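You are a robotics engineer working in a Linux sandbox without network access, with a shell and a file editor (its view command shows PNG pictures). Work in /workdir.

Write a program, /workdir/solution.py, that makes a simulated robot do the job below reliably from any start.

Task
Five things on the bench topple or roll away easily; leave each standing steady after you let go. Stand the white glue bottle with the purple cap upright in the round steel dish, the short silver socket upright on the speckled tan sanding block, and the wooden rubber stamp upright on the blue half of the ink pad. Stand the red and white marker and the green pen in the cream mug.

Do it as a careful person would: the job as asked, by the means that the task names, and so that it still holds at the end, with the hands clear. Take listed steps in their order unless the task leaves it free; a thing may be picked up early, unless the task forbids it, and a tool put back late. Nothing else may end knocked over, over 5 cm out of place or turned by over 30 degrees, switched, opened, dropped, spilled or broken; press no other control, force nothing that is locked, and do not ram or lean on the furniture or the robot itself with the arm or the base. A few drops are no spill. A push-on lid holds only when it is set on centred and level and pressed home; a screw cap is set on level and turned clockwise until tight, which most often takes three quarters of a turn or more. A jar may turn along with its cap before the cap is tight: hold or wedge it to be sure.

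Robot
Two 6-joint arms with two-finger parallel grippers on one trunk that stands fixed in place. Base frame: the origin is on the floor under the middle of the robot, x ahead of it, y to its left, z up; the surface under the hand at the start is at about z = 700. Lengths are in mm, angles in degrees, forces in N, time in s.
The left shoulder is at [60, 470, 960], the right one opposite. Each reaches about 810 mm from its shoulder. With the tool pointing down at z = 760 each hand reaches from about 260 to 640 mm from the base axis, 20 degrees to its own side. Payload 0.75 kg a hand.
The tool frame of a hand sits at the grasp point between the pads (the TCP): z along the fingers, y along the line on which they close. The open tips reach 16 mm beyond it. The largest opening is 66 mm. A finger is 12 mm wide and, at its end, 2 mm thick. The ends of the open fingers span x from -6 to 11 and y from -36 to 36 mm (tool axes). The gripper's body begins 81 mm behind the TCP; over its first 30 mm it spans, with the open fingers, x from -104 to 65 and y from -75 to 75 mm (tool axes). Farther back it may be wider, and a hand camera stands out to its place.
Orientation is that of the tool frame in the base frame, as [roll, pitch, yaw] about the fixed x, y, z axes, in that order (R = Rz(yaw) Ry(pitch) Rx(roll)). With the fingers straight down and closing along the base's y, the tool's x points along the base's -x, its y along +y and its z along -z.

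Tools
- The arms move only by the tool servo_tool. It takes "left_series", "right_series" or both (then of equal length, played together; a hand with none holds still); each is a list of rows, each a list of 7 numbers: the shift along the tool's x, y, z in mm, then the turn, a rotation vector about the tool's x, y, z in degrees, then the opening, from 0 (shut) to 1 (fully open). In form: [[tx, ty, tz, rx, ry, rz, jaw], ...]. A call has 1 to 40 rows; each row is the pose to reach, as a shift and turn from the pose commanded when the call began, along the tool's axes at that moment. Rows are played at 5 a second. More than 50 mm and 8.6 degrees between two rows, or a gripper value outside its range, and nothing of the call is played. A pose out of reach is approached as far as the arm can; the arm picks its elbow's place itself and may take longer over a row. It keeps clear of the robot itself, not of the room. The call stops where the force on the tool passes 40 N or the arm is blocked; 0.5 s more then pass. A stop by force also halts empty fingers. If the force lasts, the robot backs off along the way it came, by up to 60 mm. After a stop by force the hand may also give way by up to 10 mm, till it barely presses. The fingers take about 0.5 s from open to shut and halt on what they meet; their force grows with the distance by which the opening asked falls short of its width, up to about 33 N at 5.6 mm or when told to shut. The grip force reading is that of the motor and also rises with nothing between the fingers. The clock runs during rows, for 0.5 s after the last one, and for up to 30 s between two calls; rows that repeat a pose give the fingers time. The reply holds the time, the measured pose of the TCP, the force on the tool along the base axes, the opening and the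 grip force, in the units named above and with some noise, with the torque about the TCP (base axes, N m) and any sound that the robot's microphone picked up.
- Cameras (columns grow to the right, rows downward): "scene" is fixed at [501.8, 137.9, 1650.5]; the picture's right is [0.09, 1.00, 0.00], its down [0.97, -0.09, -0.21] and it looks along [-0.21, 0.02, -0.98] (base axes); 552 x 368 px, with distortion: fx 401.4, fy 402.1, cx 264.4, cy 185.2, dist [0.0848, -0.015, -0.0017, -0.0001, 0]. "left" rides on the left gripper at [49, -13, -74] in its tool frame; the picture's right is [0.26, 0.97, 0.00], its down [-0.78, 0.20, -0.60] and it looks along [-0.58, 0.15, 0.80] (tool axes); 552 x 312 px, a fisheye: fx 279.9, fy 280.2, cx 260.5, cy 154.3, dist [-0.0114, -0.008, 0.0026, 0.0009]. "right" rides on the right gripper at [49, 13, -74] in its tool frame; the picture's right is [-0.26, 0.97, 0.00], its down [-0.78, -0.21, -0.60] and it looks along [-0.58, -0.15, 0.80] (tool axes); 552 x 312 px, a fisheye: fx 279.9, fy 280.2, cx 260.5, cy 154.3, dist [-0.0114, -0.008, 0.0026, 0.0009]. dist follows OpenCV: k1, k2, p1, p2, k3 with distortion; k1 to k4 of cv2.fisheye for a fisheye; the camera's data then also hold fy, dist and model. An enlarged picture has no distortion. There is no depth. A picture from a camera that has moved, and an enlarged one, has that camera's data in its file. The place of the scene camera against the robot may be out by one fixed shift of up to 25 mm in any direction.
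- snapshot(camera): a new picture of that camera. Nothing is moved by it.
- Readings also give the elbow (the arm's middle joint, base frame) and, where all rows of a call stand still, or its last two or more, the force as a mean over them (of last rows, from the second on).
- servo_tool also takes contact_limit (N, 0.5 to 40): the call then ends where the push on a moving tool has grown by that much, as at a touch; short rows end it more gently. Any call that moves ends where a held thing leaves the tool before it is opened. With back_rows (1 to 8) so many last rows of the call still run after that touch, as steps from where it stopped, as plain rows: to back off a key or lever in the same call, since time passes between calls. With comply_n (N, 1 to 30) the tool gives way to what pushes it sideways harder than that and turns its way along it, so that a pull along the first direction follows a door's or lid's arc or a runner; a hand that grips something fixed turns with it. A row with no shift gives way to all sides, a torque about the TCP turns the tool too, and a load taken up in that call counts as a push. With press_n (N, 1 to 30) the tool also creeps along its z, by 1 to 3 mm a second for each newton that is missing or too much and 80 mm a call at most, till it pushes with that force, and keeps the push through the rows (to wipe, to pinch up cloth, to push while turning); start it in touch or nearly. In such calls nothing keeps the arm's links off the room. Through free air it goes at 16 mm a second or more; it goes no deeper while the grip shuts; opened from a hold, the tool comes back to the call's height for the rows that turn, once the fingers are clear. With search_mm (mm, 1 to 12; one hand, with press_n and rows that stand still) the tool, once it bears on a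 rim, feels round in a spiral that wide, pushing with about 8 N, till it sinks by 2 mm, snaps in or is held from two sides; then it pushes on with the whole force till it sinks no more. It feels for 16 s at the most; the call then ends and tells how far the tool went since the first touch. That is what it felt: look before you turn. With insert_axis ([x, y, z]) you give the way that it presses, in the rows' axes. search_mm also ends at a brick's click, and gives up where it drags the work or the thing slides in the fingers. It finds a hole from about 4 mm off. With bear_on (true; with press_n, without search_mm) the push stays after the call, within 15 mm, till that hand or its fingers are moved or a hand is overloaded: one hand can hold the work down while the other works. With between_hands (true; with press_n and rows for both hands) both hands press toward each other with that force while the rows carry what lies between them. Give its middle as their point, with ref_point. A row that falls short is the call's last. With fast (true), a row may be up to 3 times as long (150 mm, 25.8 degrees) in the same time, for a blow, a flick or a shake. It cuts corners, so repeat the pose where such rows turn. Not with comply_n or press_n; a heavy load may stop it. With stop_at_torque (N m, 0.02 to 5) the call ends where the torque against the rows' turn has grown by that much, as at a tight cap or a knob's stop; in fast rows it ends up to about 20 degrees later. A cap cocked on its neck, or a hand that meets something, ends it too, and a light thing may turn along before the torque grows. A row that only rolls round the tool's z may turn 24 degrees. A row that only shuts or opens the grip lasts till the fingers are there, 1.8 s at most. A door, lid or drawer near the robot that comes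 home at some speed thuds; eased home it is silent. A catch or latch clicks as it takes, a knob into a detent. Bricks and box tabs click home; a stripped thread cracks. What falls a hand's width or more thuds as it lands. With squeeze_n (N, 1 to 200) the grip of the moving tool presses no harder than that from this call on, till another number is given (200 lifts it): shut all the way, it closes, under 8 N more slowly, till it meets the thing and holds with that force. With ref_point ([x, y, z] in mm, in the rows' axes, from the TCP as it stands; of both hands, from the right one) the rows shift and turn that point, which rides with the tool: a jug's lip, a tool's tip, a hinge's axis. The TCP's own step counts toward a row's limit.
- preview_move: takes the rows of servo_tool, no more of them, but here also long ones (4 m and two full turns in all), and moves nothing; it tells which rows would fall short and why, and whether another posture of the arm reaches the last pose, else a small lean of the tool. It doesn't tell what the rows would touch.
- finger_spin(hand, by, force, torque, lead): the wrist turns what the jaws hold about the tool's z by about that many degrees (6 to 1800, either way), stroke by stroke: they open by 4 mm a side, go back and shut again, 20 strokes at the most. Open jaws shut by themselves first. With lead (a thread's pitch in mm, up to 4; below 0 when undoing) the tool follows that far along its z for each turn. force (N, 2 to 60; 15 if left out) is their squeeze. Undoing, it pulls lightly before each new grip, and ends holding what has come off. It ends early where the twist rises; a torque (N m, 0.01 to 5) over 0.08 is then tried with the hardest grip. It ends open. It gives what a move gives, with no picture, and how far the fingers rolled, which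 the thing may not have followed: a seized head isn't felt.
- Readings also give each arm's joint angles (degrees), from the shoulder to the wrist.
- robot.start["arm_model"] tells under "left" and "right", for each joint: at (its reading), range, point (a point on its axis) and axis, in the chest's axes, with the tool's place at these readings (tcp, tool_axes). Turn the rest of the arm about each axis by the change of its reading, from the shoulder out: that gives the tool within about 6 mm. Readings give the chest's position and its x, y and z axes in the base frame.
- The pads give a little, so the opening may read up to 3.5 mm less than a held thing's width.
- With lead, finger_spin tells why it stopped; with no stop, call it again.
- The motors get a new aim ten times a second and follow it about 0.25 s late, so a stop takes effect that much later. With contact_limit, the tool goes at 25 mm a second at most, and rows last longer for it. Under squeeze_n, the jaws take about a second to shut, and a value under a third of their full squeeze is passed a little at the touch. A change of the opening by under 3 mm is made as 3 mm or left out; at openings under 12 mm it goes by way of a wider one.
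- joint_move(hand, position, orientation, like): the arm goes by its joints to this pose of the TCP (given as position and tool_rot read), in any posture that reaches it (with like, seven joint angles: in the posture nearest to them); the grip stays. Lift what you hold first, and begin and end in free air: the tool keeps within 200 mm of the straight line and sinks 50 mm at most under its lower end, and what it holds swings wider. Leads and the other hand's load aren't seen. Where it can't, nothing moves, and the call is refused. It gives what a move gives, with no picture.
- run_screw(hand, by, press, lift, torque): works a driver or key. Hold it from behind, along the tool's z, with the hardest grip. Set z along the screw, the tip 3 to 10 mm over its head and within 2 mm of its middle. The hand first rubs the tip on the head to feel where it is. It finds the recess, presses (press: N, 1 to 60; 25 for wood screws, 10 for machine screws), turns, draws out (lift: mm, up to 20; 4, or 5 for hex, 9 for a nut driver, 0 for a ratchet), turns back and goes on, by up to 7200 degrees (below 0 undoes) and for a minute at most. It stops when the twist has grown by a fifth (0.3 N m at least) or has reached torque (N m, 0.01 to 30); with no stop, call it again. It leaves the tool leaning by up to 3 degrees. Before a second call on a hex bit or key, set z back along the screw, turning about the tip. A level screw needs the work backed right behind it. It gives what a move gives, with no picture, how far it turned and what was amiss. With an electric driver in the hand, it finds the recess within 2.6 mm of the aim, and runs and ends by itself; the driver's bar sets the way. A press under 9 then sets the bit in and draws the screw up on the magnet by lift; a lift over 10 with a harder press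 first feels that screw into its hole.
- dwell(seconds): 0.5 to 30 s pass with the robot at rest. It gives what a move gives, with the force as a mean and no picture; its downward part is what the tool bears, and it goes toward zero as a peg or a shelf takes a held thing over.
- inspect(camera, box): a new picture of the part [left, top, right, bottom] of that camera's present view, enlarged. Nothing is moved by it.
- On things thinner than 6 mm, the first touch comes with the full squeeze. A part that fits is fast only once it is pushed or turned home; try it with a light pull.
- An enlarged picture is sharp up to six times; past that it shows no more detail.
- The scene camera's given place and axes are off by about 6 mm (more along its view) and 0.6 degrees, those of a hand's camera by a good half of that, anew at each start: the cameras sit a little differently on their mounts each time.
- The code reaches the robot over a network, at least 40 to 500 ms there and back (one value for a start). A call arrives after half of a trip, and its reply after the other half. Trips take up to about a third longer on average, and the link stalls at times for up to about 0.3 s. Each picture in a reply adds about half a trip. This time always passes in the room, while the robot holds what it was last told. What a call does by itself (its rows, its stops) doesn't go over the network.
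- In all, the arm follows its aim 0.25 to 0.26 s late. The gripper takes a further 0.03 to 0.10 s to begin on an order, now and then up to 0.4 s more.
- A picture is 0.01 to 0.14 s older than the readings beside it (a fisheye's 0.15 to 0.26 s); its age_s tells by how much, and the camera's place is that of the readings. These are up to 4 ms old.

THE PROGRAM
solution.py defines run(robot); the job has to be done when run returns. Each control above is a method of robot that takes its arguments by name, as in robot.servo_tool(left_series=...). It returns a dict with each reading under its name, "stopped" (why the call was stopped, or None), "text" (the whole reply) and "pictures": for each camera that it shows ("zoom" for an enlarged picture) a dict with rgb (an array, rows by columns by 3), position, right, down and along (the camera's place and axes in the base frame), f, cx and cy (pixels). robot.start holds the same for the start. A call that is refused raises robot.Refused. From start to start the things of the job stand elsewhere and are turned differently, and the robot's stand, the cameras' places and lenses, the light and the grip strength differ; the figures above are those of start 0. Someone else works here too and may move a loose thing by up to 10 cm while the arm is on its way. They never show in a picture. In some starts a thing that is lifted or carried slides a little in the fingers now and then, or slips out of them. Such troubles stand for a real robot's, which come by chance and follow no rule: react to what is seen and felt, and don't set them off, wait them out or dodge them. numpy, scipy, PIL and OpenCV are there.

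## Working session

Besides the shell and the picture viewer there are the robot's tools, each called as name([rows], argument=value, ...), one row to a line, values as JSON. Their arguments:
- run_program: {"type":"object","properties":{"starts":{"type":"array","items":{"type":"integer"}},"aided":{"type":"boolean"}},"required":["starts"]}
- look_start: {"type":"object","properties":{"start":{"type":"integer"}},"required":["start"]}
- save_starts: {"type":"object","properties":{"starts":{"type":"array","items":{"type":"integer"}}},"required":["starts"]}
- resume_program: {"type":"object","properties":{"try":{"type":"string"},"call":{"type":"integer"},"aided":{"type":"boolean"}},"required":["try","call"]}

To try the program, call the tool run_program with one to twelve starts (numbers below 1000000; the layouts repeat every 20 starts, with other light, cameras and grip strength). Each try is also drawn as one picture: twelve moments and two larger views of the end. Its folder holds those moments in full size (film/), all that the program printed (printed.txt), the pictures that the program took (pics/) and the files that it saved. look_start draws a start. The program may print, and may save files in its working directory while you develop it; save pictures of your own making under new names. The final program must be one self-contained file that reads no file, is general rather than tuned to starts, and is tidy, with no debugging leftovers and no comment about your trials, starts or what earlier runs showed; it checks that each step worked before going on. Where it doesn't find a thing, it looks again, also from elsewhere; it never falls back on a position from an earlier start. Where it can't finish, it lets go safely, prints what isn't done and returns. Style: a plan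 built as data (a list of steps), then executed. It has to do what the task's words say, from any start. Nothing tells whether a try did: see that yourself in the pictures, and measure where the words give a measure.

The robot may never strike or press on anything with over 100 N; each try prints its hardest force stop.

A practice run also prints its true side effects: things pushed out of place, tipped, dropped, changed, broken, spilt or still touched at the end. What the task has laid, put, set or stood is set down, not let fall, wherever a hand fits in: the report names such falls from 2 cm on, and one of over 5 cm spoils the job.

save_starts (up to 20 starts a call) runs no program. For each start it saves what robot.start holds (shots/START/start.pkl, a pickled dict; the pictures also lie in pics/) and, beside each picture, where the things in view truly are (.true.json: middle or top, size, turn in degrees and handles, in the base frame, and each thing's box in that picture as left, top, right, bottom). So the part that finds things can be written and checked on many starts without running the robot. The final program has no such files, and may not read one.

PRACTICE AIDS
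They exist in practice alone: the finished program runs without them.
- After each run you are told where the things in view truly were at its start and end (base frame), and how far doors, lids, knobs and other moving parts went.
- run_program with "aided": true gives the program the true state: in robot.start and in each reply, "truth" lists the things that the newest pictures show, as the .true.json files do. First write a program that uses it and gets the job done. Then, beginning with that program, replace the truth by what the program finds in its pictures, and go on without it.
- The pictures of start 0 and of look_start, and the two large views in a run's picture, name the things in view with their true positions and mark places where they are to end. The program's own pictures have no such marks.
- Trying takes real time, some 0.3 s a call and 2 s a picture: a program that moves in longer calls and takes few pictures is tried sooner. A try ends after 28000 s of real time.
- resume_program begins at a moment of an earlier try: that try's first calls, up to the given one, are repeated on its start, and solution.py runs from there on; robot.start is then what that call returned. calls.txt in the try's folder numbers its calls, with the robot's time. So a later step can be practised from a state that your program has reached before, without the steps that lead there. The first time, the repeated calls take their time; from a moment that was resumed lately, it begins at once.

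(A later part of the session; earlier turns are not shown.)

```bash
cd /workdir; cat src/f_bench.py src/g_plan.py
```

```text
# ------------------------------------------------------------------------------------- bench

PLATFORM = brick((0, 182), (-625, 625), (790, 835), 14.0)
SURE, FAINT = 0.5, 0.25     # the scores of a fit that proves a thing, and that speaks against it
MUG_INSIDE = 36.0


def middle_of(name, pose):
    return carried(pose, np.array([[0, 0, KINDS[name].cloud[:, 2].max() / 2]]))[0]


class Bench:
    """What is known of the bench: its grain, where the things are, and what else is in the way."""

    def __init__(self, robot, arms):
        self.robot, self.arms = robot, arms
        self.eye = camera_pose(robot.start["pictures"]["scene"])
        self.map = BenchMap()
        self.poses, self.false_alarms = {}, {}
        self.clutter, self.room = np.zeros((0, 3)), np.zeros(BenchMap.SIZE)
        self.scaled = False

    def scene_view(self, about=None):
        """An enlarged view from the scene camera of all the bench, or of the part about a point."""
        plain = view_of(self.robot.start["pictures"]["scene"], self.eye)
        size = np.array(plain.rgb.shape[1::-1])
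        tile = (size * 0.36).astype(int)
        if about is None:
            corners = grid((0, 0.5, 1), (0, 0.5, 1), [0])[:, :2] * (size - tile)
            corners = [c for c in corners
                       if plain.on_level(c + grid((0, 1), (0, 1), [0])[:, :2] * tile, BENCH)[:, 0].max() > 200]
        else:
            corners = [np.clip(plain.project(about) - tile / 2, 0, size - tile)]
        pictures = [self.robot.inspect(camera="scene", box=np.r_[c, c + tile].astype(int).tolist())["pictures"]["zoom"]
                    for c in corners]
        view = stitched(pictures, self.eye)
        view.paint(view.open, PLATFORM - (20, 0, 0), 0)
        for arm in self.arms:
            arm.cover(view)
        return view

    def survey(self):
        """With the arms at rest, find every thing anew, and map the bench round them."""
        view = self.scene_view()
        for name in KINDS:
            self.locate(view, name)
        if not self.scaled:
            self.scale(view)
        bare = view.open.copy()
        for name, pose in self.poses.items():
            for _, points in KINDS[name].parts:
                view.paint(bare, carried(pose, points), 0, 6.0)
        self.take_stock(view, bare, self.map.add(view, bare))

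    def scale(self, view):
        """Raise or lower the scene camera till the dish and the ink pad come out at their sizes."""
        def moved(pose, lift):
            return shift(*(pose[:2, 3] - self.eye[:2, 3]) * lift / (self.eye[2, 3] - BENCH)) @ pose

        lifts, scores = np.arange(-42.0, 43, 6), []
        for lift in lifts:
            view.pose = shift(z=lift) @ self.eye
            scores.append(sum(refit(view, view.open, KINDS[name], moved(self.poses[name], lift)).score
                              for name in ("dish", "pad") if name in self.poses))
        lift = np.average(lifts, weights=np.exp((np.array(scores) - np.max(scores)) / 0.03))
        self.poses = {name: moved(pose, lift) for name, pose in self.poses.items()}
        self.eye = view.pose = shift(z=lift) @ self.eye
        self.scaled = True
        for name in KINDS:
            self.locate(view, name)

    def take_stock(self, view, bare, seen):
        """Note the free room on the bench top, and take whatever else is on it for an obstacle."""
        def patches(mask, least):
            count, labels, stats, _ = cv2.connectedComponentsWithStats(
                cv2.morphologyEx(mask, cv2.MORPH_OPEN, np.ones((7, 7))))
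            areas = stats[:, cv2.CC_STAT_AREA]
            return [np.uint8(labels == k) for k in sorted(range(1, count), key=lambda k: -areas[k]) if areas[k] > least]

        def from_above(image):
            return view.from_above(image, BenchMap.LOW, BenchMap.SIZE, BENCH)

        plain = patches(seen, 1500) or [np.ones_like(seen)]
        top = cv2.fillConvexPoly(np.zeros_like(seen), cv2.convexHull(cv2.findNonZero(plain[0])), 1)
        free = top & sum(plain)
        self.room = cv2.distanceTransform(free, cv2.DIST_L2, 5)
        stuff = top & from_above(bare) & (1 - cv2.dilate(free, np.ones((11, 11))))
        thick = cv2.distanceTransform(stuff, cv2.DIST_L2, 5)[::6, ::6]
        spots = np.argwhere(thick > 3)
        clutter = [np.c_[BenchMap.LOW + 6 * spots, BENCH + np.minimum(4 * thick[tuple(spots.T)], 35)]]
        white = np.uint8(from_above(view.shade("white") * bare) > 0.5) & (1 - free)
        for patch in patches(stuff | white, 2500):
            if (patch & white).sum() > 2000 and (patch & stuff).sum() > 300:    # a big bottle, which is tall
                offsets = BenchMap.LOW + np.argwhere(patch & stuff) - self.eye[:2, 3]
                nearest = offsets[np.linalg.norm(offsets, axis=1).argmin()]
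                foot = self.eye[:2, 3] + nearest * (1 + 28 / max(np.linalg.norm(nearest), 1))
                if np.linalg.norm(foot - self.poses.get("pad", DOWN)[:2, 3]) > 140:
                    clutter.append(lathed((52, 0), (52, 275), (1, 275)) + (*foot, BENCH))
        self.clutter = np.vstack(clutter)

    def usable(self, view, name):
        """The pixels of a view where neither the robot nor another thing may hide this thing."""
        mask = view.open.copy()
        for other, pose in self.poses.items():
            if other not in (name, "dish", "pad", dict(PLAN).get(name)):
                for _, points in KINDS[other].parts:
                    view.paint(mask, carried(pose, points), 0, 1.5)
        if dict(PLAN).get(name) == "mug" and "mug" in self.poses:
            wall = np.zeros_like(mask)
            view.paint(wall, carried(self.poses["mug"], KINDS["mug"].parts[0][1]), 1)
            view.paint(wall, carried(self.poses["mug"], circle(MUG_INSIDE, 95, 24)), 0)
            mask &= 1 - wall
        return mask

    def spot(self, view, usable, name):
        """The best fit of a thing anywhere in a view: on the bench, on another thing or in the mug."""
        kind = KINDS[name]
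        fits = [search(view, usable, kind)]
        for support in ("dish", "block", "pad") if kind.grips else ():
            if support in self.poses:
                key = carried(fits[0].pose, kind.parts[0][1]).mean(0)
                raised = shift(*view.on_level(view.project(key), key[2] + KINDS[support].seat) - key) @ fits[0].pose
                outline = cv2.convexHull(np.float32(carried(self.poses[support], KINDS[support].cloud)[:, :2]))
                if cv2.pointPolygonTest(outline, middle_of(name, raised)[:2], False) > 0:
                    fits = [refit(view, usable, kind, raised)]
                    break
        if not kind.stands and "mug" in self.poses:
            rough = [best_near(view, usable, kind, leaning(name, self.poses["mug"], angle, flip), 3.0, [0])
                     for angle in range(0, 360, 20) for flip in (False, True)]
            fits.append(refit(view, usable, kind, max(rough, key=lambda fit: fit.score).pose))
        return max(fits, key=lambda fit: fit.score)

    def locate(self, view, name):
        """Renew a thing's pose from a view. One that isn't where it was, and isn't found, is forgotten."""
        usable = self.usable(view, name)
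        near = Sighting(np.eye(4), 0.0, 1.0)
        if name in self.poses:
            near = refit(view, usable, KINDS[name], self.poses[name])
            if near.score > 0.62 and np.linalg.norm(twist(self.poses[name], near.pose)[:3]) < 8:
                self.poses[name] = near.pose
                return
        far = self.spot(view, usable, name)
        if far.score > max(near.score + 0.03, 0.35 if abs(far.pose[2, 2] ** 2 - 0.6) < 0.3 else SURE):
            self.poses[name] = far.pose
        elif near.score > FAINT + 0.1:
            self.poses[name] = near.pose
        elif near.shown > 0.4:
            self.poses.pop(name, None)

    def verdict(self, view, name):
        """Whether a view shows a thing where it is believed to be; None if it can't tell."""
        kind, pose = KINDS[name], self.poses[name]
        points = carried(pose, kind.parts[0][1])
        slant = (view.pose[2, 3] - points[:, 2].mean()) / np.linalg.norm(points.mean(0) - view.pose[:3, 3])
        if view.depth(points).min() < 30 or slant < (0.45 if kind.rings else 0.15):
            return None
        fit = refit(view, self.usable(view, name), kind, pose)
        if fit.shown < 0.35:
            return None
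        if fit.score < FAINT * min(1, 2 * fit.shown):
            return False
        if fit.score < SURE:
            return None
        if np.linalg.norm(middle_of(name, fit.pose) - middle_of(name, pose)) > (9 if fit.shown > 0.7 else 14):
            return False
        if fit.shown > 0.8 and fit.score > 0.65 and view.depth(points).mean() < 300:
            self.poses[name] = fit.pose
        return True

    def glance(self, arm, name):
        """Look from a hand, and from above if need be; tell whether a thing is still in its place."""
        view = arm.look(self.map)
        here = view and self.verdict(view, name)
        if here:
            return True
        middle = middle_of(name, self.poses[name])
        above = self.scene_view(middle)
        from_above = self.verdict(above, name)
        if from_above or np.linalg.norm(self.false_alarms.get(name, 0) - middle) < 5:
            return True
        gone = here is False or from_above is False
        for each in filter(None, (above, view)):
            fit = self.spot(each, self.usable(each, name), name)
            away = np.linalg.norm(middle_of(name, fit.pose) - middle)
            if fit.score > (SURE if gone else 0.65) and away < 140:
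                self.poses[name] = fit.pose
                return away < 9
        if gone:
            self.false_alarms[name] = middle
            del self.poses[name]
        return not gone

    def obstacles(self, arm, without=()):
        """A tree of points on all that an arm has to keep off, but for some things."""
        parked = brick((0, 125), np.array([150, 420]) * -arm.sign, (1055, 1300), 25.0)
        clouds = [carried(pose, KINDS[name].cloud) for name, pose in self.poses.items() if name not in without]
        robot = carried(arm.base(arm.error), np.vstack([PLATFORM, parked]))
        return cKDTree(np.vstack(clouds + [robot, self.clutter]))

    def is_done(self, name, where):
        """Whether a thing was last seen standing wholly on its place."""
        if name not in self.poses or where not in self.poses:
            return False
        pose = np.linalg.inv(self.poses[where]) @ self.poses[name]
        if where == "mug":
            return abs(pose[2, 2]) > 0.5 and np.linalg.norm(middle_of(name, pose)[:2]) < MUG_INSIDE
        cloud = KINDS[name].cloud
        foot = np.abs(carried(pose, cloud[cloud[:, 2] < 1])[:, :2])
        inside = {"dish": np.hypot(*foot.T) < 62, "block": foot < (55, 31), "pad": foot < (50, 31)}[where].all()
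        return inside and pose[2, 2] > 0.99 and abs(pose[2, 3] - KINDS[where].seat) < 7


def leaning(name, mug, angle, flip):
    """The pose of a pen that leans across the mug, toward a direction, on one end or the other."""
    radius, length = KINDS[name].width / 2, KINDS[name].cloud[:, 2].max()
    foot = shift(*mug[:3, 3]) @ turn(z=angle) @ shift(radius + 1 - MUG_INSIDE, 0, KINDS["mug"].seat + radius / 2)
    return foot @ turn(y=34) @ (shift(z=length) @ turn(x=180) if flip else np.eye(4))


# ---------------------------------------------------------------------------------- planning

APPROACH = 90.0     # the hand comes in, and leaves, straight along its fingers over this length
FINGER_BALLS = 12


@dataclass
class Move:
    """A way for one arm to take a thing to a new pose."""

    arm: Arm
    hold: np.ndarray    # the thing's pose in the tool frame
    opening: float      # the gap of the fingers as they come in
    goal: np.ndarray    # the pose in which the thing is let go
    cost: float


def grasps(name, pose):
    """Tool poses that take a thing as it rests now, with the gap to come in by and a cost for each."""
    kind, found = KINDS[name], []
    upright, level = pose[2, 2] > 0.9, carried(pose, kind.cloud)[:, 2].min()
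    for rank, height in enumerate(kind.grips):
        grip = carried(pose, np.array([[0, 0, height]]))[0]
        if upright:
            floor = level + kind.lowest_tip
            choices = grid(range(0, 360, 15), (-20, -8, 4, 14, 24, 34, 44, 54, 64), [0])
        else:
            floor = level + (3.0 if kind.stands else 0.0)
            along = np.degrees(np.arctan2(pose[1, 2], pose[0, 2]))
            choices = grid((along, along + 180), np.arange(-30, 61, 7.5), (0, -10, 10, -20, 20))
        for yaw, tilt, roll in choices:
            opening = kind.width + (24 if upright or kind.stands else 20 if roll == 0 else 13)
            R = turn(z=yaw) @ turn(x=roll) @ turn(y=-tilt) @ DOWN
            ends = grid((-4.9, 4.9), (-opening / 2 - 2, opening / 2 + 2), [0])
            depth = min(13.0, (grip[2] - floor + carried(R, ends)[:, 2].min()) / -R[2, 2])
            if depth > 0.3:
                cost = 0.25 * rank + (roll / 18) ** 2 + 0.5 * ramp(-depth, -5, 0)
                cost += ((tilt - 8) / (80 if tilt > 8 else 25)) ** 2 if upright else (tilt / 70) ** 2
                found.append((shift(*grip) @ R @ shift(*(depth * UP - FINGERTIP)), opening, cost))
    return [np.array(column) for column in zip(*found)]


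def goals_on(where, place):
    """Poses in which a thing may be let go on its place, and a cost for each."""
    seat = place @ shift(z=KINDS[where].seat)
    if where == "pad":
        choices = grid((0, -10, 10), [0], (0, -8, 8, 172, 180, 188))
        costs = np.abs(choices[:, 0]) / 40 + 0.3 * (choices[:, 2] % 180 > 0)
    else:
        choices = grid(*([(0, -15, 15, -30, 30), (0, -7, 7)] if where == "block" else [[0], [0]]), range(0, 360, 15))
        costs = np.abs(choices[:, 0]) / 70 + np.abs(choices[:, 1]) / 20
    return np.array([seat @ shift(x, y) @ turn(z=angle) for x, y, angle in choices]), costs


def goals_in_mug(bench, name, by_top):
    """Poses of a pen that stands in the mug, clear of its wall and the other pen, and a cost for each."""
    kind, mug = KINDS[name], bench.poses["mug"]
    length, radius = kind.cloud[:, 2].max(), kind.width / 2
    choices = grid(range(0, 360, 15), (6, 18), range(17))
    offsets = np.vstack([np.zeros(3), circle(11, 0, 4), circle(20, 0, 12)])
    end = np.eye(4) if by_top else shift(z=length) @ turn(y=180)
    poses = np.array([shift(*mug[:3, 3] + offsets[int(k)]) @ turn(z=yaw) @ shift(z=KINDS["mug"].seat + 44)
                      @ turn(x=lean) @ shift(z=-42 / np.cos(np.radians(lean))) for yaw, lean, k in choices])
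    axis = carried(poses, np.outer(np.linspace(0, 90, 10), UP))
    room = MUG_INSIDE - radius - np.linalg.norm(axis[..., :2] - mug[:2, 3], axis=-1).max(1)
    for other, pose in bench.poses.items():
        if other != name and bench.is_done(other, "mug"):
            tree = cKDTree(carried(pose, KINDS[other].cloud))
            swept = np.concatenate([axis + lift * UP for lift in range(0, 100, 12)], 1)
            room = np.minimum(room, tree.query(swept)[0].min(1) - radius)
    good = room > min(4.0, room.max() - 2)
    return poses[good] @ end, ramp(-room[good], -14, 0) * 2


def hover_height(where):
    """How far over its goal a thing is brought before it is lowered."""
    return {"dish": 50.0, "mug": 108.0}.get(where, 32.0)


def posture_cost(arm, poses):
    """A cost for reaching tool poses; infinite beyond the joints' limits."""
    q = arm.joints_for(poses)
    room = joint_room(q)
    cost = 1.5 * ramp(-room, -16, 0) ** 2 + 0.3 * (q[..., 3] / 90) ** 2 + 0.15 * (q[..., 5] / 120) ** 2
    return np.where(room > 0, cost, np.inf)


def clearance(arm, obstacles, q, gap, load=None):
    """The room that hand, forearm and load (points in the tool frame) have at each of some postures."""
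    centres, radii = arm.balls(q, gap)
    room = np.minimum(obstacles.query(centres, distance_upper_bound=100)[0], 100) - radii
    over_bench = centres[..., FINGER_BALLS:, 2] - radii[FINGER_BALLS:] - BENCH
    room = np.minimum(room.min(-1), over_bench.min(-1))
    if load is not None:
        points = carried(arm.true_pose(q, arm.error), load)
        near = np.minimum(obstacles.query(points, distance_upper_bound=50)[0], points[..., 2] - BENCH)
        room = np.minimum(room, near.min(-1))
    return room


def room_cost(arm, obstacles, poses, gap, lift):
    """A cost for the tight spots at tool poses, and on the ways that back off from them or lift them."""
    ways = [poses @ shift(z=-back) for back in np.linspace(0, APPROACH, 5)]
    ways += [shift(z=share * lift) @ poses for share in (0.33, 0.67, 1)]
    q = arm.joints_for(np.array(ways))
    room = clearance(arm, obstacles, q, gap).min(0)
    return np.where((room > 3) & (joint_room(q).min(0) > -2), 3 * ramp(-room, -24, 0) ** 2, np.inf)


def release_gap(name):
    return KINDS[name].width + (22 if KINDS[name].stands else 13)


def best_goal(bench, arm, name, where, holds, costs, goals=None):
    """Among ways to hold a thing, each with its cost, the best one and its goal: (cost, index, goal)."""
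    obstacles, kind = bench.obstacles(arm, [name] + [where] * (where in ("block", "pad"))), KINDS[name]
    tcp_height = np.linalg.inv(holds)[:, 2, 3]
    by_top = tcp_height > kind.cloud[:, 2].max() / 2
    best = (np.inf, None, None)
    for top in np.unique(by_top):
        chosen = np.flatnonzero((by_top == top) & np.isfinite(costs))
        if goals is not None:
            poses, extra = goals, np.zeros(len(goals))
        elif where == "mug":
            poses, extra = goals_in_mug(bench, name, top)
        else:
            poses, extra = goals_on(where, bench.poses[where])
        tools = poses @ np.linalg.inv(holds[chosen])[:, None]
        total = costs[chosen, None] + extra + posture_cost(arm, tools)
        total += (np.degrees(np.arccos(np.clip(-tools[..., 2, 2], -1, 1))) / 55) ** 2
        if where == "mug":
            total += 1.5 * (tools[..., 2, 0] < 0)   # so held, the hand's camera would look past the mug
        order = np.argsort(total, axis=None)[:np.isfinite(total).sum()]
        for batch in np.array_split(order[:3000], 15):
            i, j = np.unravel_index(batch, total.shape)
            if len(batch) == 0 or total[i[0], j[0]] > best[0]:
                break
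            full = total[i, j] + room_cost(arm, obstacles, tools[i, j], release_gap(name), hover_height(where))
            k = full.argmin()
            best = min(best, (full[k], chosen[i[k]], poses[j[k]]), key=lambda choice: choice[0])
    return best


def best_move(bench, name, pose, where, goals=None):
    """The best way for either arm to take a thing from a pose to its place, or to one of some goals."""
    tools, openings, costs = grasps(name, pose)
    moves = []
    for arm in bench.arms:
        total = costs + posture_cost(arm, tools)
        obstacles = bench.obstacles(arm, [name])
        for opening in np.unique(openings):
            some = np.isfinite(total) & (openings == opening)
            if some.any():
                total[some] += room_cost(arm, obstacles, tools[some], opening, 60.0)
        holds = np.linalg.inv(tools) @ pose
        cost, k, goal = best_goal(bench, arm, name, where, holds, total, goals)
        if np.isfinite(cost):
            moves.append(Move(arm, holds[k], openings[k], goal, cost))
    return min(moves, key=lambda move: move.cost, default=None)


def free_spots(bench, name, near):
    """For free spots of the bench, the nearest to a point first, poses in which a thing may rest there."""
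    kind = KINDS[name]
    spots = BenchMap.LOW + 30 * np.argwhere(bench.room[::30, ::30] > (45 if kind.stands else 75))
    for other, pose in bench.poses.items():
        if other != name:
            spots = spots[cKDTree(carried(pose, KINDS[other].cloud)[:, :2]).query(spots)[0] > 55]
    for spot in sorted(spots, key=lambda spot: np.linalg.norm(spot - near))[:20]:
        yield np.array([shift(*spot, BENCH) @ turn(z=angle) @ kind.rests[0] for angle in range(0, 360, 30)])


def plan_move(bench, name, where):
    """A move that brings a thing to its place or, where no arm can, to a spot from which one can."""
    pose = bench.poses[name]
    options = [(best_move(bench, name, pose, where), where, 0.0)]
    if options[0][0] is None or options[0][0].cost > 6:
        for goals in free_spots(bench, name, (pose[:2, 3] + bench.poses[where][:2, 3]) / 6 + (200, 0)):
            first = best_move(bench, name, pose, None, goals)
            second = first and best_move(bench, name, first.goal, where)
            if second:
                options.append((first, None, second.cost + 1.5))
            if len(options) > 4:
                break
    options = [option for option in options if option[0]]
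    if not options:
        raise Setback("no arm has a clear way to do it")
    return min(options, key=lambda option: option[0].cost + option[2])[:2]


def route(arm, obstacles, end):
    """Joint angles of a clear way from the hand's pose to another, in three legs: up, across and down."""
    load = carried(arm.hold, KINDS[arm.held].cloud[::7]) if arm.held else None
    lifts = (0, 30, 60, 100, 150, 210)

    def legs_from(pose):
        legs = [arm.joints_for(line(pose, shift(z=lift) @ pose, 10.0)) for lift in lifts]
        rooms = [clearance(arm, obstacles, leg, arm.opening) for leg in legs]
        return [(lift, leg) for lift, leg, room in zip(lifts, legs, rooms)
                if joint_room(leg).min() > -4 and room.min() > min(room[0] - 3, 12)]

    best = (np.inf, None)
    downs = legs_from(end)
    for lift, up in legs_from(arm.pose):
        for drop, down in downs:
            across = np.linspace(up[-1], down[-1], int(np.abs(up[-1] - down[-1]).max() / 2.5) + 3)
            room = clearance(arm, obstacles, across, arm.opening, load).min()
            if room > 8:
                best = min(best, (lift + drop + 25 * max(0, 30 - room), (up, across, down[::-1])),
                           key=lambda choice: choice[0])
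    if best[1] is None:
        raise Setback("no clear way for the arm")
    return [leg for leg in best[1] if np.abs(leg[0] - leg[-1]).max() > 0.2]
```

```bash
cd /workdir; cat src/h_job.py dev/tail.py dev/ld.py build.sh
```

```text
# --------------------------------------------------------------------------------------- job

def travel(bench, arm, end):
    for leg in route(arm, bench.obstacles(arm), end):
        arm.follow(leg, 28.0 if arm.held else 40.0)


def lookouts(arm):
    """Poses high over the bench from which a hand's camera sees its different parts."""
    for x, y, yaw, tilt in ((330, 170, -35, -15), (400, 40, -45, -12), (400, 330, 0, -12), (300, 260, -80, -20),
                            (470, 180, -20, 0), (300, 400, 25, -15)):
        yield shift(x, y * arm.sign, 990) @ turn(z=yaw * arm.sign) @ turn(y=-tilt) @ DOWN


def get_bearings(bench, arm):
    """Before a hand first goes near anything, find out where it truly is."""
    for pose in lookouts(arm):
        if arm.last_seen is None:
            travel(bench, arm, pose)
            arm.look(bench.map)
    if arm.last_seen is None:
        raise Setback("the hand's camera can't make out the bench")


def seek(bench, names):
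    """Look from the hands for things that the scene camera doesn't show."""
    for arm in bench.arms:
        for pose in lookouts(arm):
            if all(name in bench.poses for name in names):
                break
            travel(bench, arm, pose)
            view = arm.look(bench.map)
            for name in names if view else ():
                if name not in bench.poses:
                    bench.locate(view, name)
        withdraw(bench, arm)
    missing = [name for name in names if name not in bench.poses]
    if missing:
        raise Setback(f"can't find the {' or the '.join(missing)}")


def pick(bench, name, move):
    """Come up to a thing, looking on the way, and take it."""
    arm, kind = move.arm, KINDS[name]
    first = bench.poses[name]
    grasp = first @ np.linalg.inv(move.hold)

    def target(back):
        now = bench.poses[name]
        change = shift(*(now - first)[:3, 3]) if first[2, 2] > 0.9 else now @ np.linalg.inv(first)
        return change @ grasp @ shift(z=-back)

    def check():
        if not bench.glance(arm, name):
            raise Setback(f"the {name} isn't where it was")

    get_bearings(bench, arm)
    arm.set_fingers(move.opening, 30.0)
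    travel(bench, arm, target(APPROACH))
    check()
    arm.settle(target(50.0), 4.0)
    check()
    arm.settle(target(22.0), 2.0)
    check()
    if kind.stands:
        arm.settle(target(0.0), 1.2)
        check()
    else:
        arm.settle(shift(z=5) @ target(0.0), 1.5)
        check()
        arm.touch_down(target(0.0))
    arm.set_fingers(kind.width - 2, 5.0)
    arm.set_fingers(0.0, 30.0)
    if not -6 < arm.gap - kind.width < 5:
        raise Setback(f"the fingers closed to {arm.gap:.0f} mm, not on the {name}")
    hold = np.linalg.inv(arm.pose) @ bench.poses.pop(name)
    grip = min(carried(hold, np.outer(kind.grips, UP)), key=np.linalg.norm)
    arm.held, arm.hold = name, shift(y=-grip[1]) @ hold
    arm.glide(shift(z=14) @ arm.pose, free=False)


def put(bench, arm, where, goal):
    """Carry the held thing to a goal and let go of it there; False if its place is no longer there."""
    name = arm.held
    start = bench.poses[where] if where else np.eye(4)

    def target(lift):
        change = (bench.poses[where] - start)[:3, 3] if where else np.zeros(3)
        return shift(*change + lift * UP) @ goal @ np.linalg.inv(arm.hold)

    def in_place():
        return bench.glance(arm, where) if where else arm.look(bench.map) or True

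    travel(bench, arm, target(hover_height(where)))
    if not in_place():
        return False
    for lift in (hover_height(where) - 12, 14.0):
        arm.settle(target(lift), 2.0)
        if not in_place():
            arm.glide(shift(z=hover_height(where) - lift) @ arm.pose)
            return False
    if where == "mug":
        arm.glide(target(0.0), pace=6.0, free=False)
    elif arm.touch_down(target(0.0)) > 11:
        arm.glide(target(hover_height(where)))
        return False
    bench.poses[name], arm.held = arm.pose @ arm.hold, None
    arm.opening = KINDS[name].width + 3
    arm.set_fingers(release_gap(name), 4.0)
    arm.glide(arm.pose @ shift(z=-APPROACH), free=False)
    return True


def deliver(bench, arm, where, origin):
    """Bring the held thing to its place, following that if it has been moved."""
    for _ in range(4):
        if where not in bench.poses:
            travel(bench, arm, shift(z=40) @ origin)
            bench.locate(bench.scene_view(), where)
        if where not in bench.poses:
            break
        goal = best_goal(bench, arm, arm.held, where, arm.hold[None], np.zeros(1))[2]
        if goal is None:
            break
        if put(bench, arm, where, goal):
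            return
    raise Setback(f"the {where} isn't where it was")


def put_aside(bench, arm, near):
    """Set the held thing down on a free spot of the bench."""
    for goals in free_spots(bench, arm.held, near):
        goal = best_goal(bench, arm, arm.held, None, arm.hold[None], np.zeros(1), goals)[2]
        try:
            if goal is not None and put(bench, arm, None, goal):
                return
        except Setback as setback:
            print(f"setting it aside: {setback}")
        if not arm.held:
            return


def withdraw(bench, arm):
    """Bring an arm back to its rest, out of the scene camera's view."""
    for _ in range(4):
        try:
            if arm.opening < arm.gap + 1 and not arm.held:
                arm.set_fingers(min(arm.gap + 20, FULL_GAP), 6.0)
            if clearance(arm, bench.obstacles(arm), arm.joints, arm.opening) < 10:
                arm.glide(arm.pose @ shift(z=-60), free=False)
            travel(bench, arm, arm.true_pose(inverse(arm.shoulder, arm.rest), arm.error))
            arm.go_to_rest()
            return
        except (Setback, arm.robot.Refused) as setback:
            print(f"withdrawing the {arm.side} arm: {setback}")


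def attempt(bench, name, where):
    """One go at a step. Whatever happens, it ends with empty hands at rest."""
    if name not in bench.poses or where not in bench.poses:
        seek(bench, (where, name))
        if bench.is_done(name, where):
            return
    move, where = plan_move(bench, name, where)
    arm, origin = move.arm, bench.poses[name]
    try:
        pick(bench, name, move)
        if where:
            deliver(bench, arm, where, origin @ np.linalg.inv(arm.hold))
        else:
            put(bench, arm, None, move.goal)
    finally:
        if arm.held:
            put_aside(bench, arm, middle_of(name, origin)[:2])
        withdraw(bench, arm)


def run(robot):
    arms = [Arm(robot, side) for side in ("left", "right")]
    for arm in sorted(arms, key=lambda arm: -abs(arm.reading[1, 3])):
        arm.go_to_rest()
    bench = Bench(robot, arms)
    tries = dict.fromkeys(PLAN, 0)
    while True:
        bench.survey()
        open_steps = [step for step in PLAN if not bench.is_done(*step)]
        step = next((step for step in open_steps if tries[step] < TRIES_PER_STEP), None)
        if step is None:
            break
        tries[step] += 1
        try:
            attempt(bench, *step)
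        except (Setback, robot.Refused) as setback:
            print(f"{step[0]} to {step[1]}: {setback}")
    for name, where in open_steps:
        print(f"not done: the {name} isn't standing on or in the {where}")
    if not open_steps:
        print("done: all five things stand in their places")


# ---- dev only
import pickle as _pk, time as _tm
_T=[]; _run=run; _LOG=[]; _ST={'n':0}
def _f(a,n=1): return np.array2string(np.round(np.asarray(a,float),n),separator=' ',max_line_width=300,suppress_small=True,formatter={'float':lambda v:f'{v:.{n}f}'})
def _tr(*a): _T.append(f"[{_ST['n']}] "+' '.join(str(x) for x in a))
def _wrap(owner,name,fmt):
    f=getattr(owner,name) if not isinstance(owner,dict) else owner[name]
    def g(*a,**k):
        try: r=f(*a,**k)
        except Exception as e: _tr(name,'EXC',repr(e)[:150]); raise
        s=fmt(r,*a,**k)
        if s is not None: _tr(name,s)
        return r
    if isinstance(owner,dict): owner[name]=g
    else: setattr(owner,name,g)
def _tilt(T): return round(float(np.degrees(np.arccos(np.clip(-T[2,2],-1,1)))*(1 if T[2,0]<=0 else -1)))
_wrap(Arm,'follow',lambda r,a,path,pace,free=True: f"{a.side[0]} p{pace:.0f}{'' if free else ' touch'} at {_f(a.pose[:3,3],0)} miss {_f(twist(a.true_pose(path[-1],a.error),a.pose)[:3])} dq {_f(a.joints-path[-1],2)} h {_f(a.heading,0)} gap {a.gap} F {_f(_ST['last'][a.side+'_ft_force'],0)}")
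_wrap(Arm,'believe',lambda r,a,q,g,s,n: f"{r} {_f(twist(g,s))} sd {_f(np.sqrt(np.diag(n))[:3])} lens {_f((a.lens-a.mount)[:3,3])}")
_wrap(Arm,'look',lambda r,a,m: None if r else 'FAILED')
_wrap(Arm,'set_fingers',lambda r,a,o,p: f"{o} -> {a.gap}")
_wrap(Arm,'touch_down',lambda r,a,T: f"{r:.1f} after {_f(twist(T,a.pose)[:3])}")
_rf=refit
def refit(v,u,k,p):
    r=_rf(v,u,k,p); _ST['fit']=(r,p); return r
_wrap(Bench,'verdict',lambda r,b,v,n: f"{n} {'scene' if v.pose[2,3]>1500 else 'hand'} {r} "+(lambda x: f"score {x[0].score:.2f} shown {x[0].shown:.2f} d {_f(middle_of(n,x[0].pose)-middle_of(n,x[1]))}" if x else '')(_ST.pop('fit',None)))
_wrap(Bench,'spot',lambda r,b,v,u,n: f"{n} {r.score:.2f} {r.shown:.2f} {_f(middle_of(n,r.pose),0)} z{r.pose[2,2]:.2f}" if b.scaled else None)
_wrap(Bench,'survey',lambda r,b: ' '.join(f"{n}{_f(middle_of(n,p),0)}" for n,p in b.poses.items()))
_wrap(globals(),'plan_move',lambda r,b,n,w: f"{n}->{r[1]} {r[0].arm.side} cost {r[0].cost:.1f} tilt {_tilt(b.poses[n]@np.linalg.inv(r[0].hold))}>{_tilt(r[0].goal@np.linalg.inv(r[0].hold))} q {_f(r[0].arm.joints_for(b.poses[n]@np.linalg.inv(r[0].hold)),0)} {_f(r[0].arm.joints_for(r[0].goal@np.linalg.inv(r[0].hold)),0)}")
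class _Rec:
    def __init__(s,r): s.r=r; s.start=r.start; s.Refused=r.Refused; _LOG.append(('start',{},r.start))
    def __getattr__(s,n):
        f=getattr(s.r,n)
        def g(**k):
            _ST['n']+=1
            try: o=f(**k)
            except s.Refused as e: _LOG.append((n,k,{'refused':str(e)})); raise
            if 'left_position' in o: _ST['last']=o
            if o.get('stopped'): _tr('STOPPED',o['stopped'])
            _LOG.append((n,k,{**o,'pictures':{c:{**p,'rgb':cv2.imencode('.png',p['rgb'])[1]} for c,p in o.get('pictures',{}).items()}})); return o
        return g
def run(robot):
    t=_tm.time()
    try: _run(_Rec(robot))
    finally:
        print('calls',_ST['n'],'time',_ST['last']['time'],'real',round(_tm.time()-t)); open('trace.txt','w').write('\n'.join(_T)+'\n'); _pk.dump(_LOG,open('log.pkl','wb'))
import pickle,glob,time,sys,os,numpy as np,cv2
sys.path.insert(0,'/workdir')
from mont import mont
np.set_printoptions(suppress=True,linewidth=200,precision=2)
exec(compile(''.join(open(f).read() for f in sorted(glob.glob('/workdir/src/*.py'))),'/workdir/v/all.py','exec'),globals())
open('/workdir/v/all.py','w').write(''.join(open(f).read() for f in sorted(glob.glob('/workdir/src/*.py'))))
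NAMES={'glue bottle':'bottle','19 mm socket':'socket','rubber stamp':'stamp','marker pen':'marker','pen':'pen','mug':'mug','ink pad':'pad','sanding block':'block','screw dish':'dish'}
def truth(ts):
    D={}
    for t in ts:
        n=NAMES.get(t['name'])
        if not n or (n=='pad' and 'top' not in t): continue
        c=np.array(t.get('centre',t.get('top')),float); y=t['yaw']
        if n=='mug': c[:2]-=18.5*np.array([np.cos(np.radians(y)),np.sin(np.radians(y))])
        D[n]=(c,y,t.get('tilt',0))
    return D
def read_pose(o,h):
    T=shift(*o[h+'_position']); T[:3,:3]=Rotation.from_euler('xyz',o[h+'_tool_rot'],degrees=True).as_matrix(); return T
def draw(v,im,kind,pose,col=(0,255,255)):
    for c,pts in kind.parts:
        h=cv2.convexHull((v.project(carried(pose,pts))*16).clip(-1e5,1e5).astype(np.int32)); cv2.polylines(im,[h],True,col,1,cv2.LINE_AA,4)
    for r,z in kind.rings:
        cv2.polylines(im,[(v.project(carried(pose,circle(r,z,40)))*16).clip(-1e5,1e5).astype(np.int32)],True,(0,0,255),1,cv2.LINE_AA,4)
def cropview(v,c,half,n=300):
    u=v.project(c); k=n/(2*half*v.f/v.depth(c))
    return View(cv2.warpAffine(v.rgb,np.c_[k*np.eye(2),n/2-k*u],(n,n),flags=cv2.INTER_CUBIC),v.pose,v.f*k,(v.centre-u)*k+n/2)
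def shot(v,kind,pose,n=300,half=None):
    cl=carried(pose,kind.cloud); c=(cl.min(0)+cl.max(0))/2; u=v.project(cl); half=half or np.ptp(u,axis=0).max()*0.62*v.depth(c)/v.f
    w=cropview(v,v.pose[:3,3]+v.rays((u.min(0)+u.max(0))/2)*v.depth(c),half,n); im=w.rgb[:,:,::-1].copy(); draw(w,im,kind,pose); return im
def yaw_of(T): 
    a=T[:3,0] if T[2,2]>.9 else T[:3,2]
    return np.degrees(np.arctan2(a[1],a[0]))
#!/bin/sh
# ./build.sh [dev]
cd /workdir; cat src/*.py > solution.py; [ "$1" = dev ] && cat dev/tail.py >> solution.py; python3 -c "import ast;ast.parse(open('solution.py').read())"; wc -l solution.py
```

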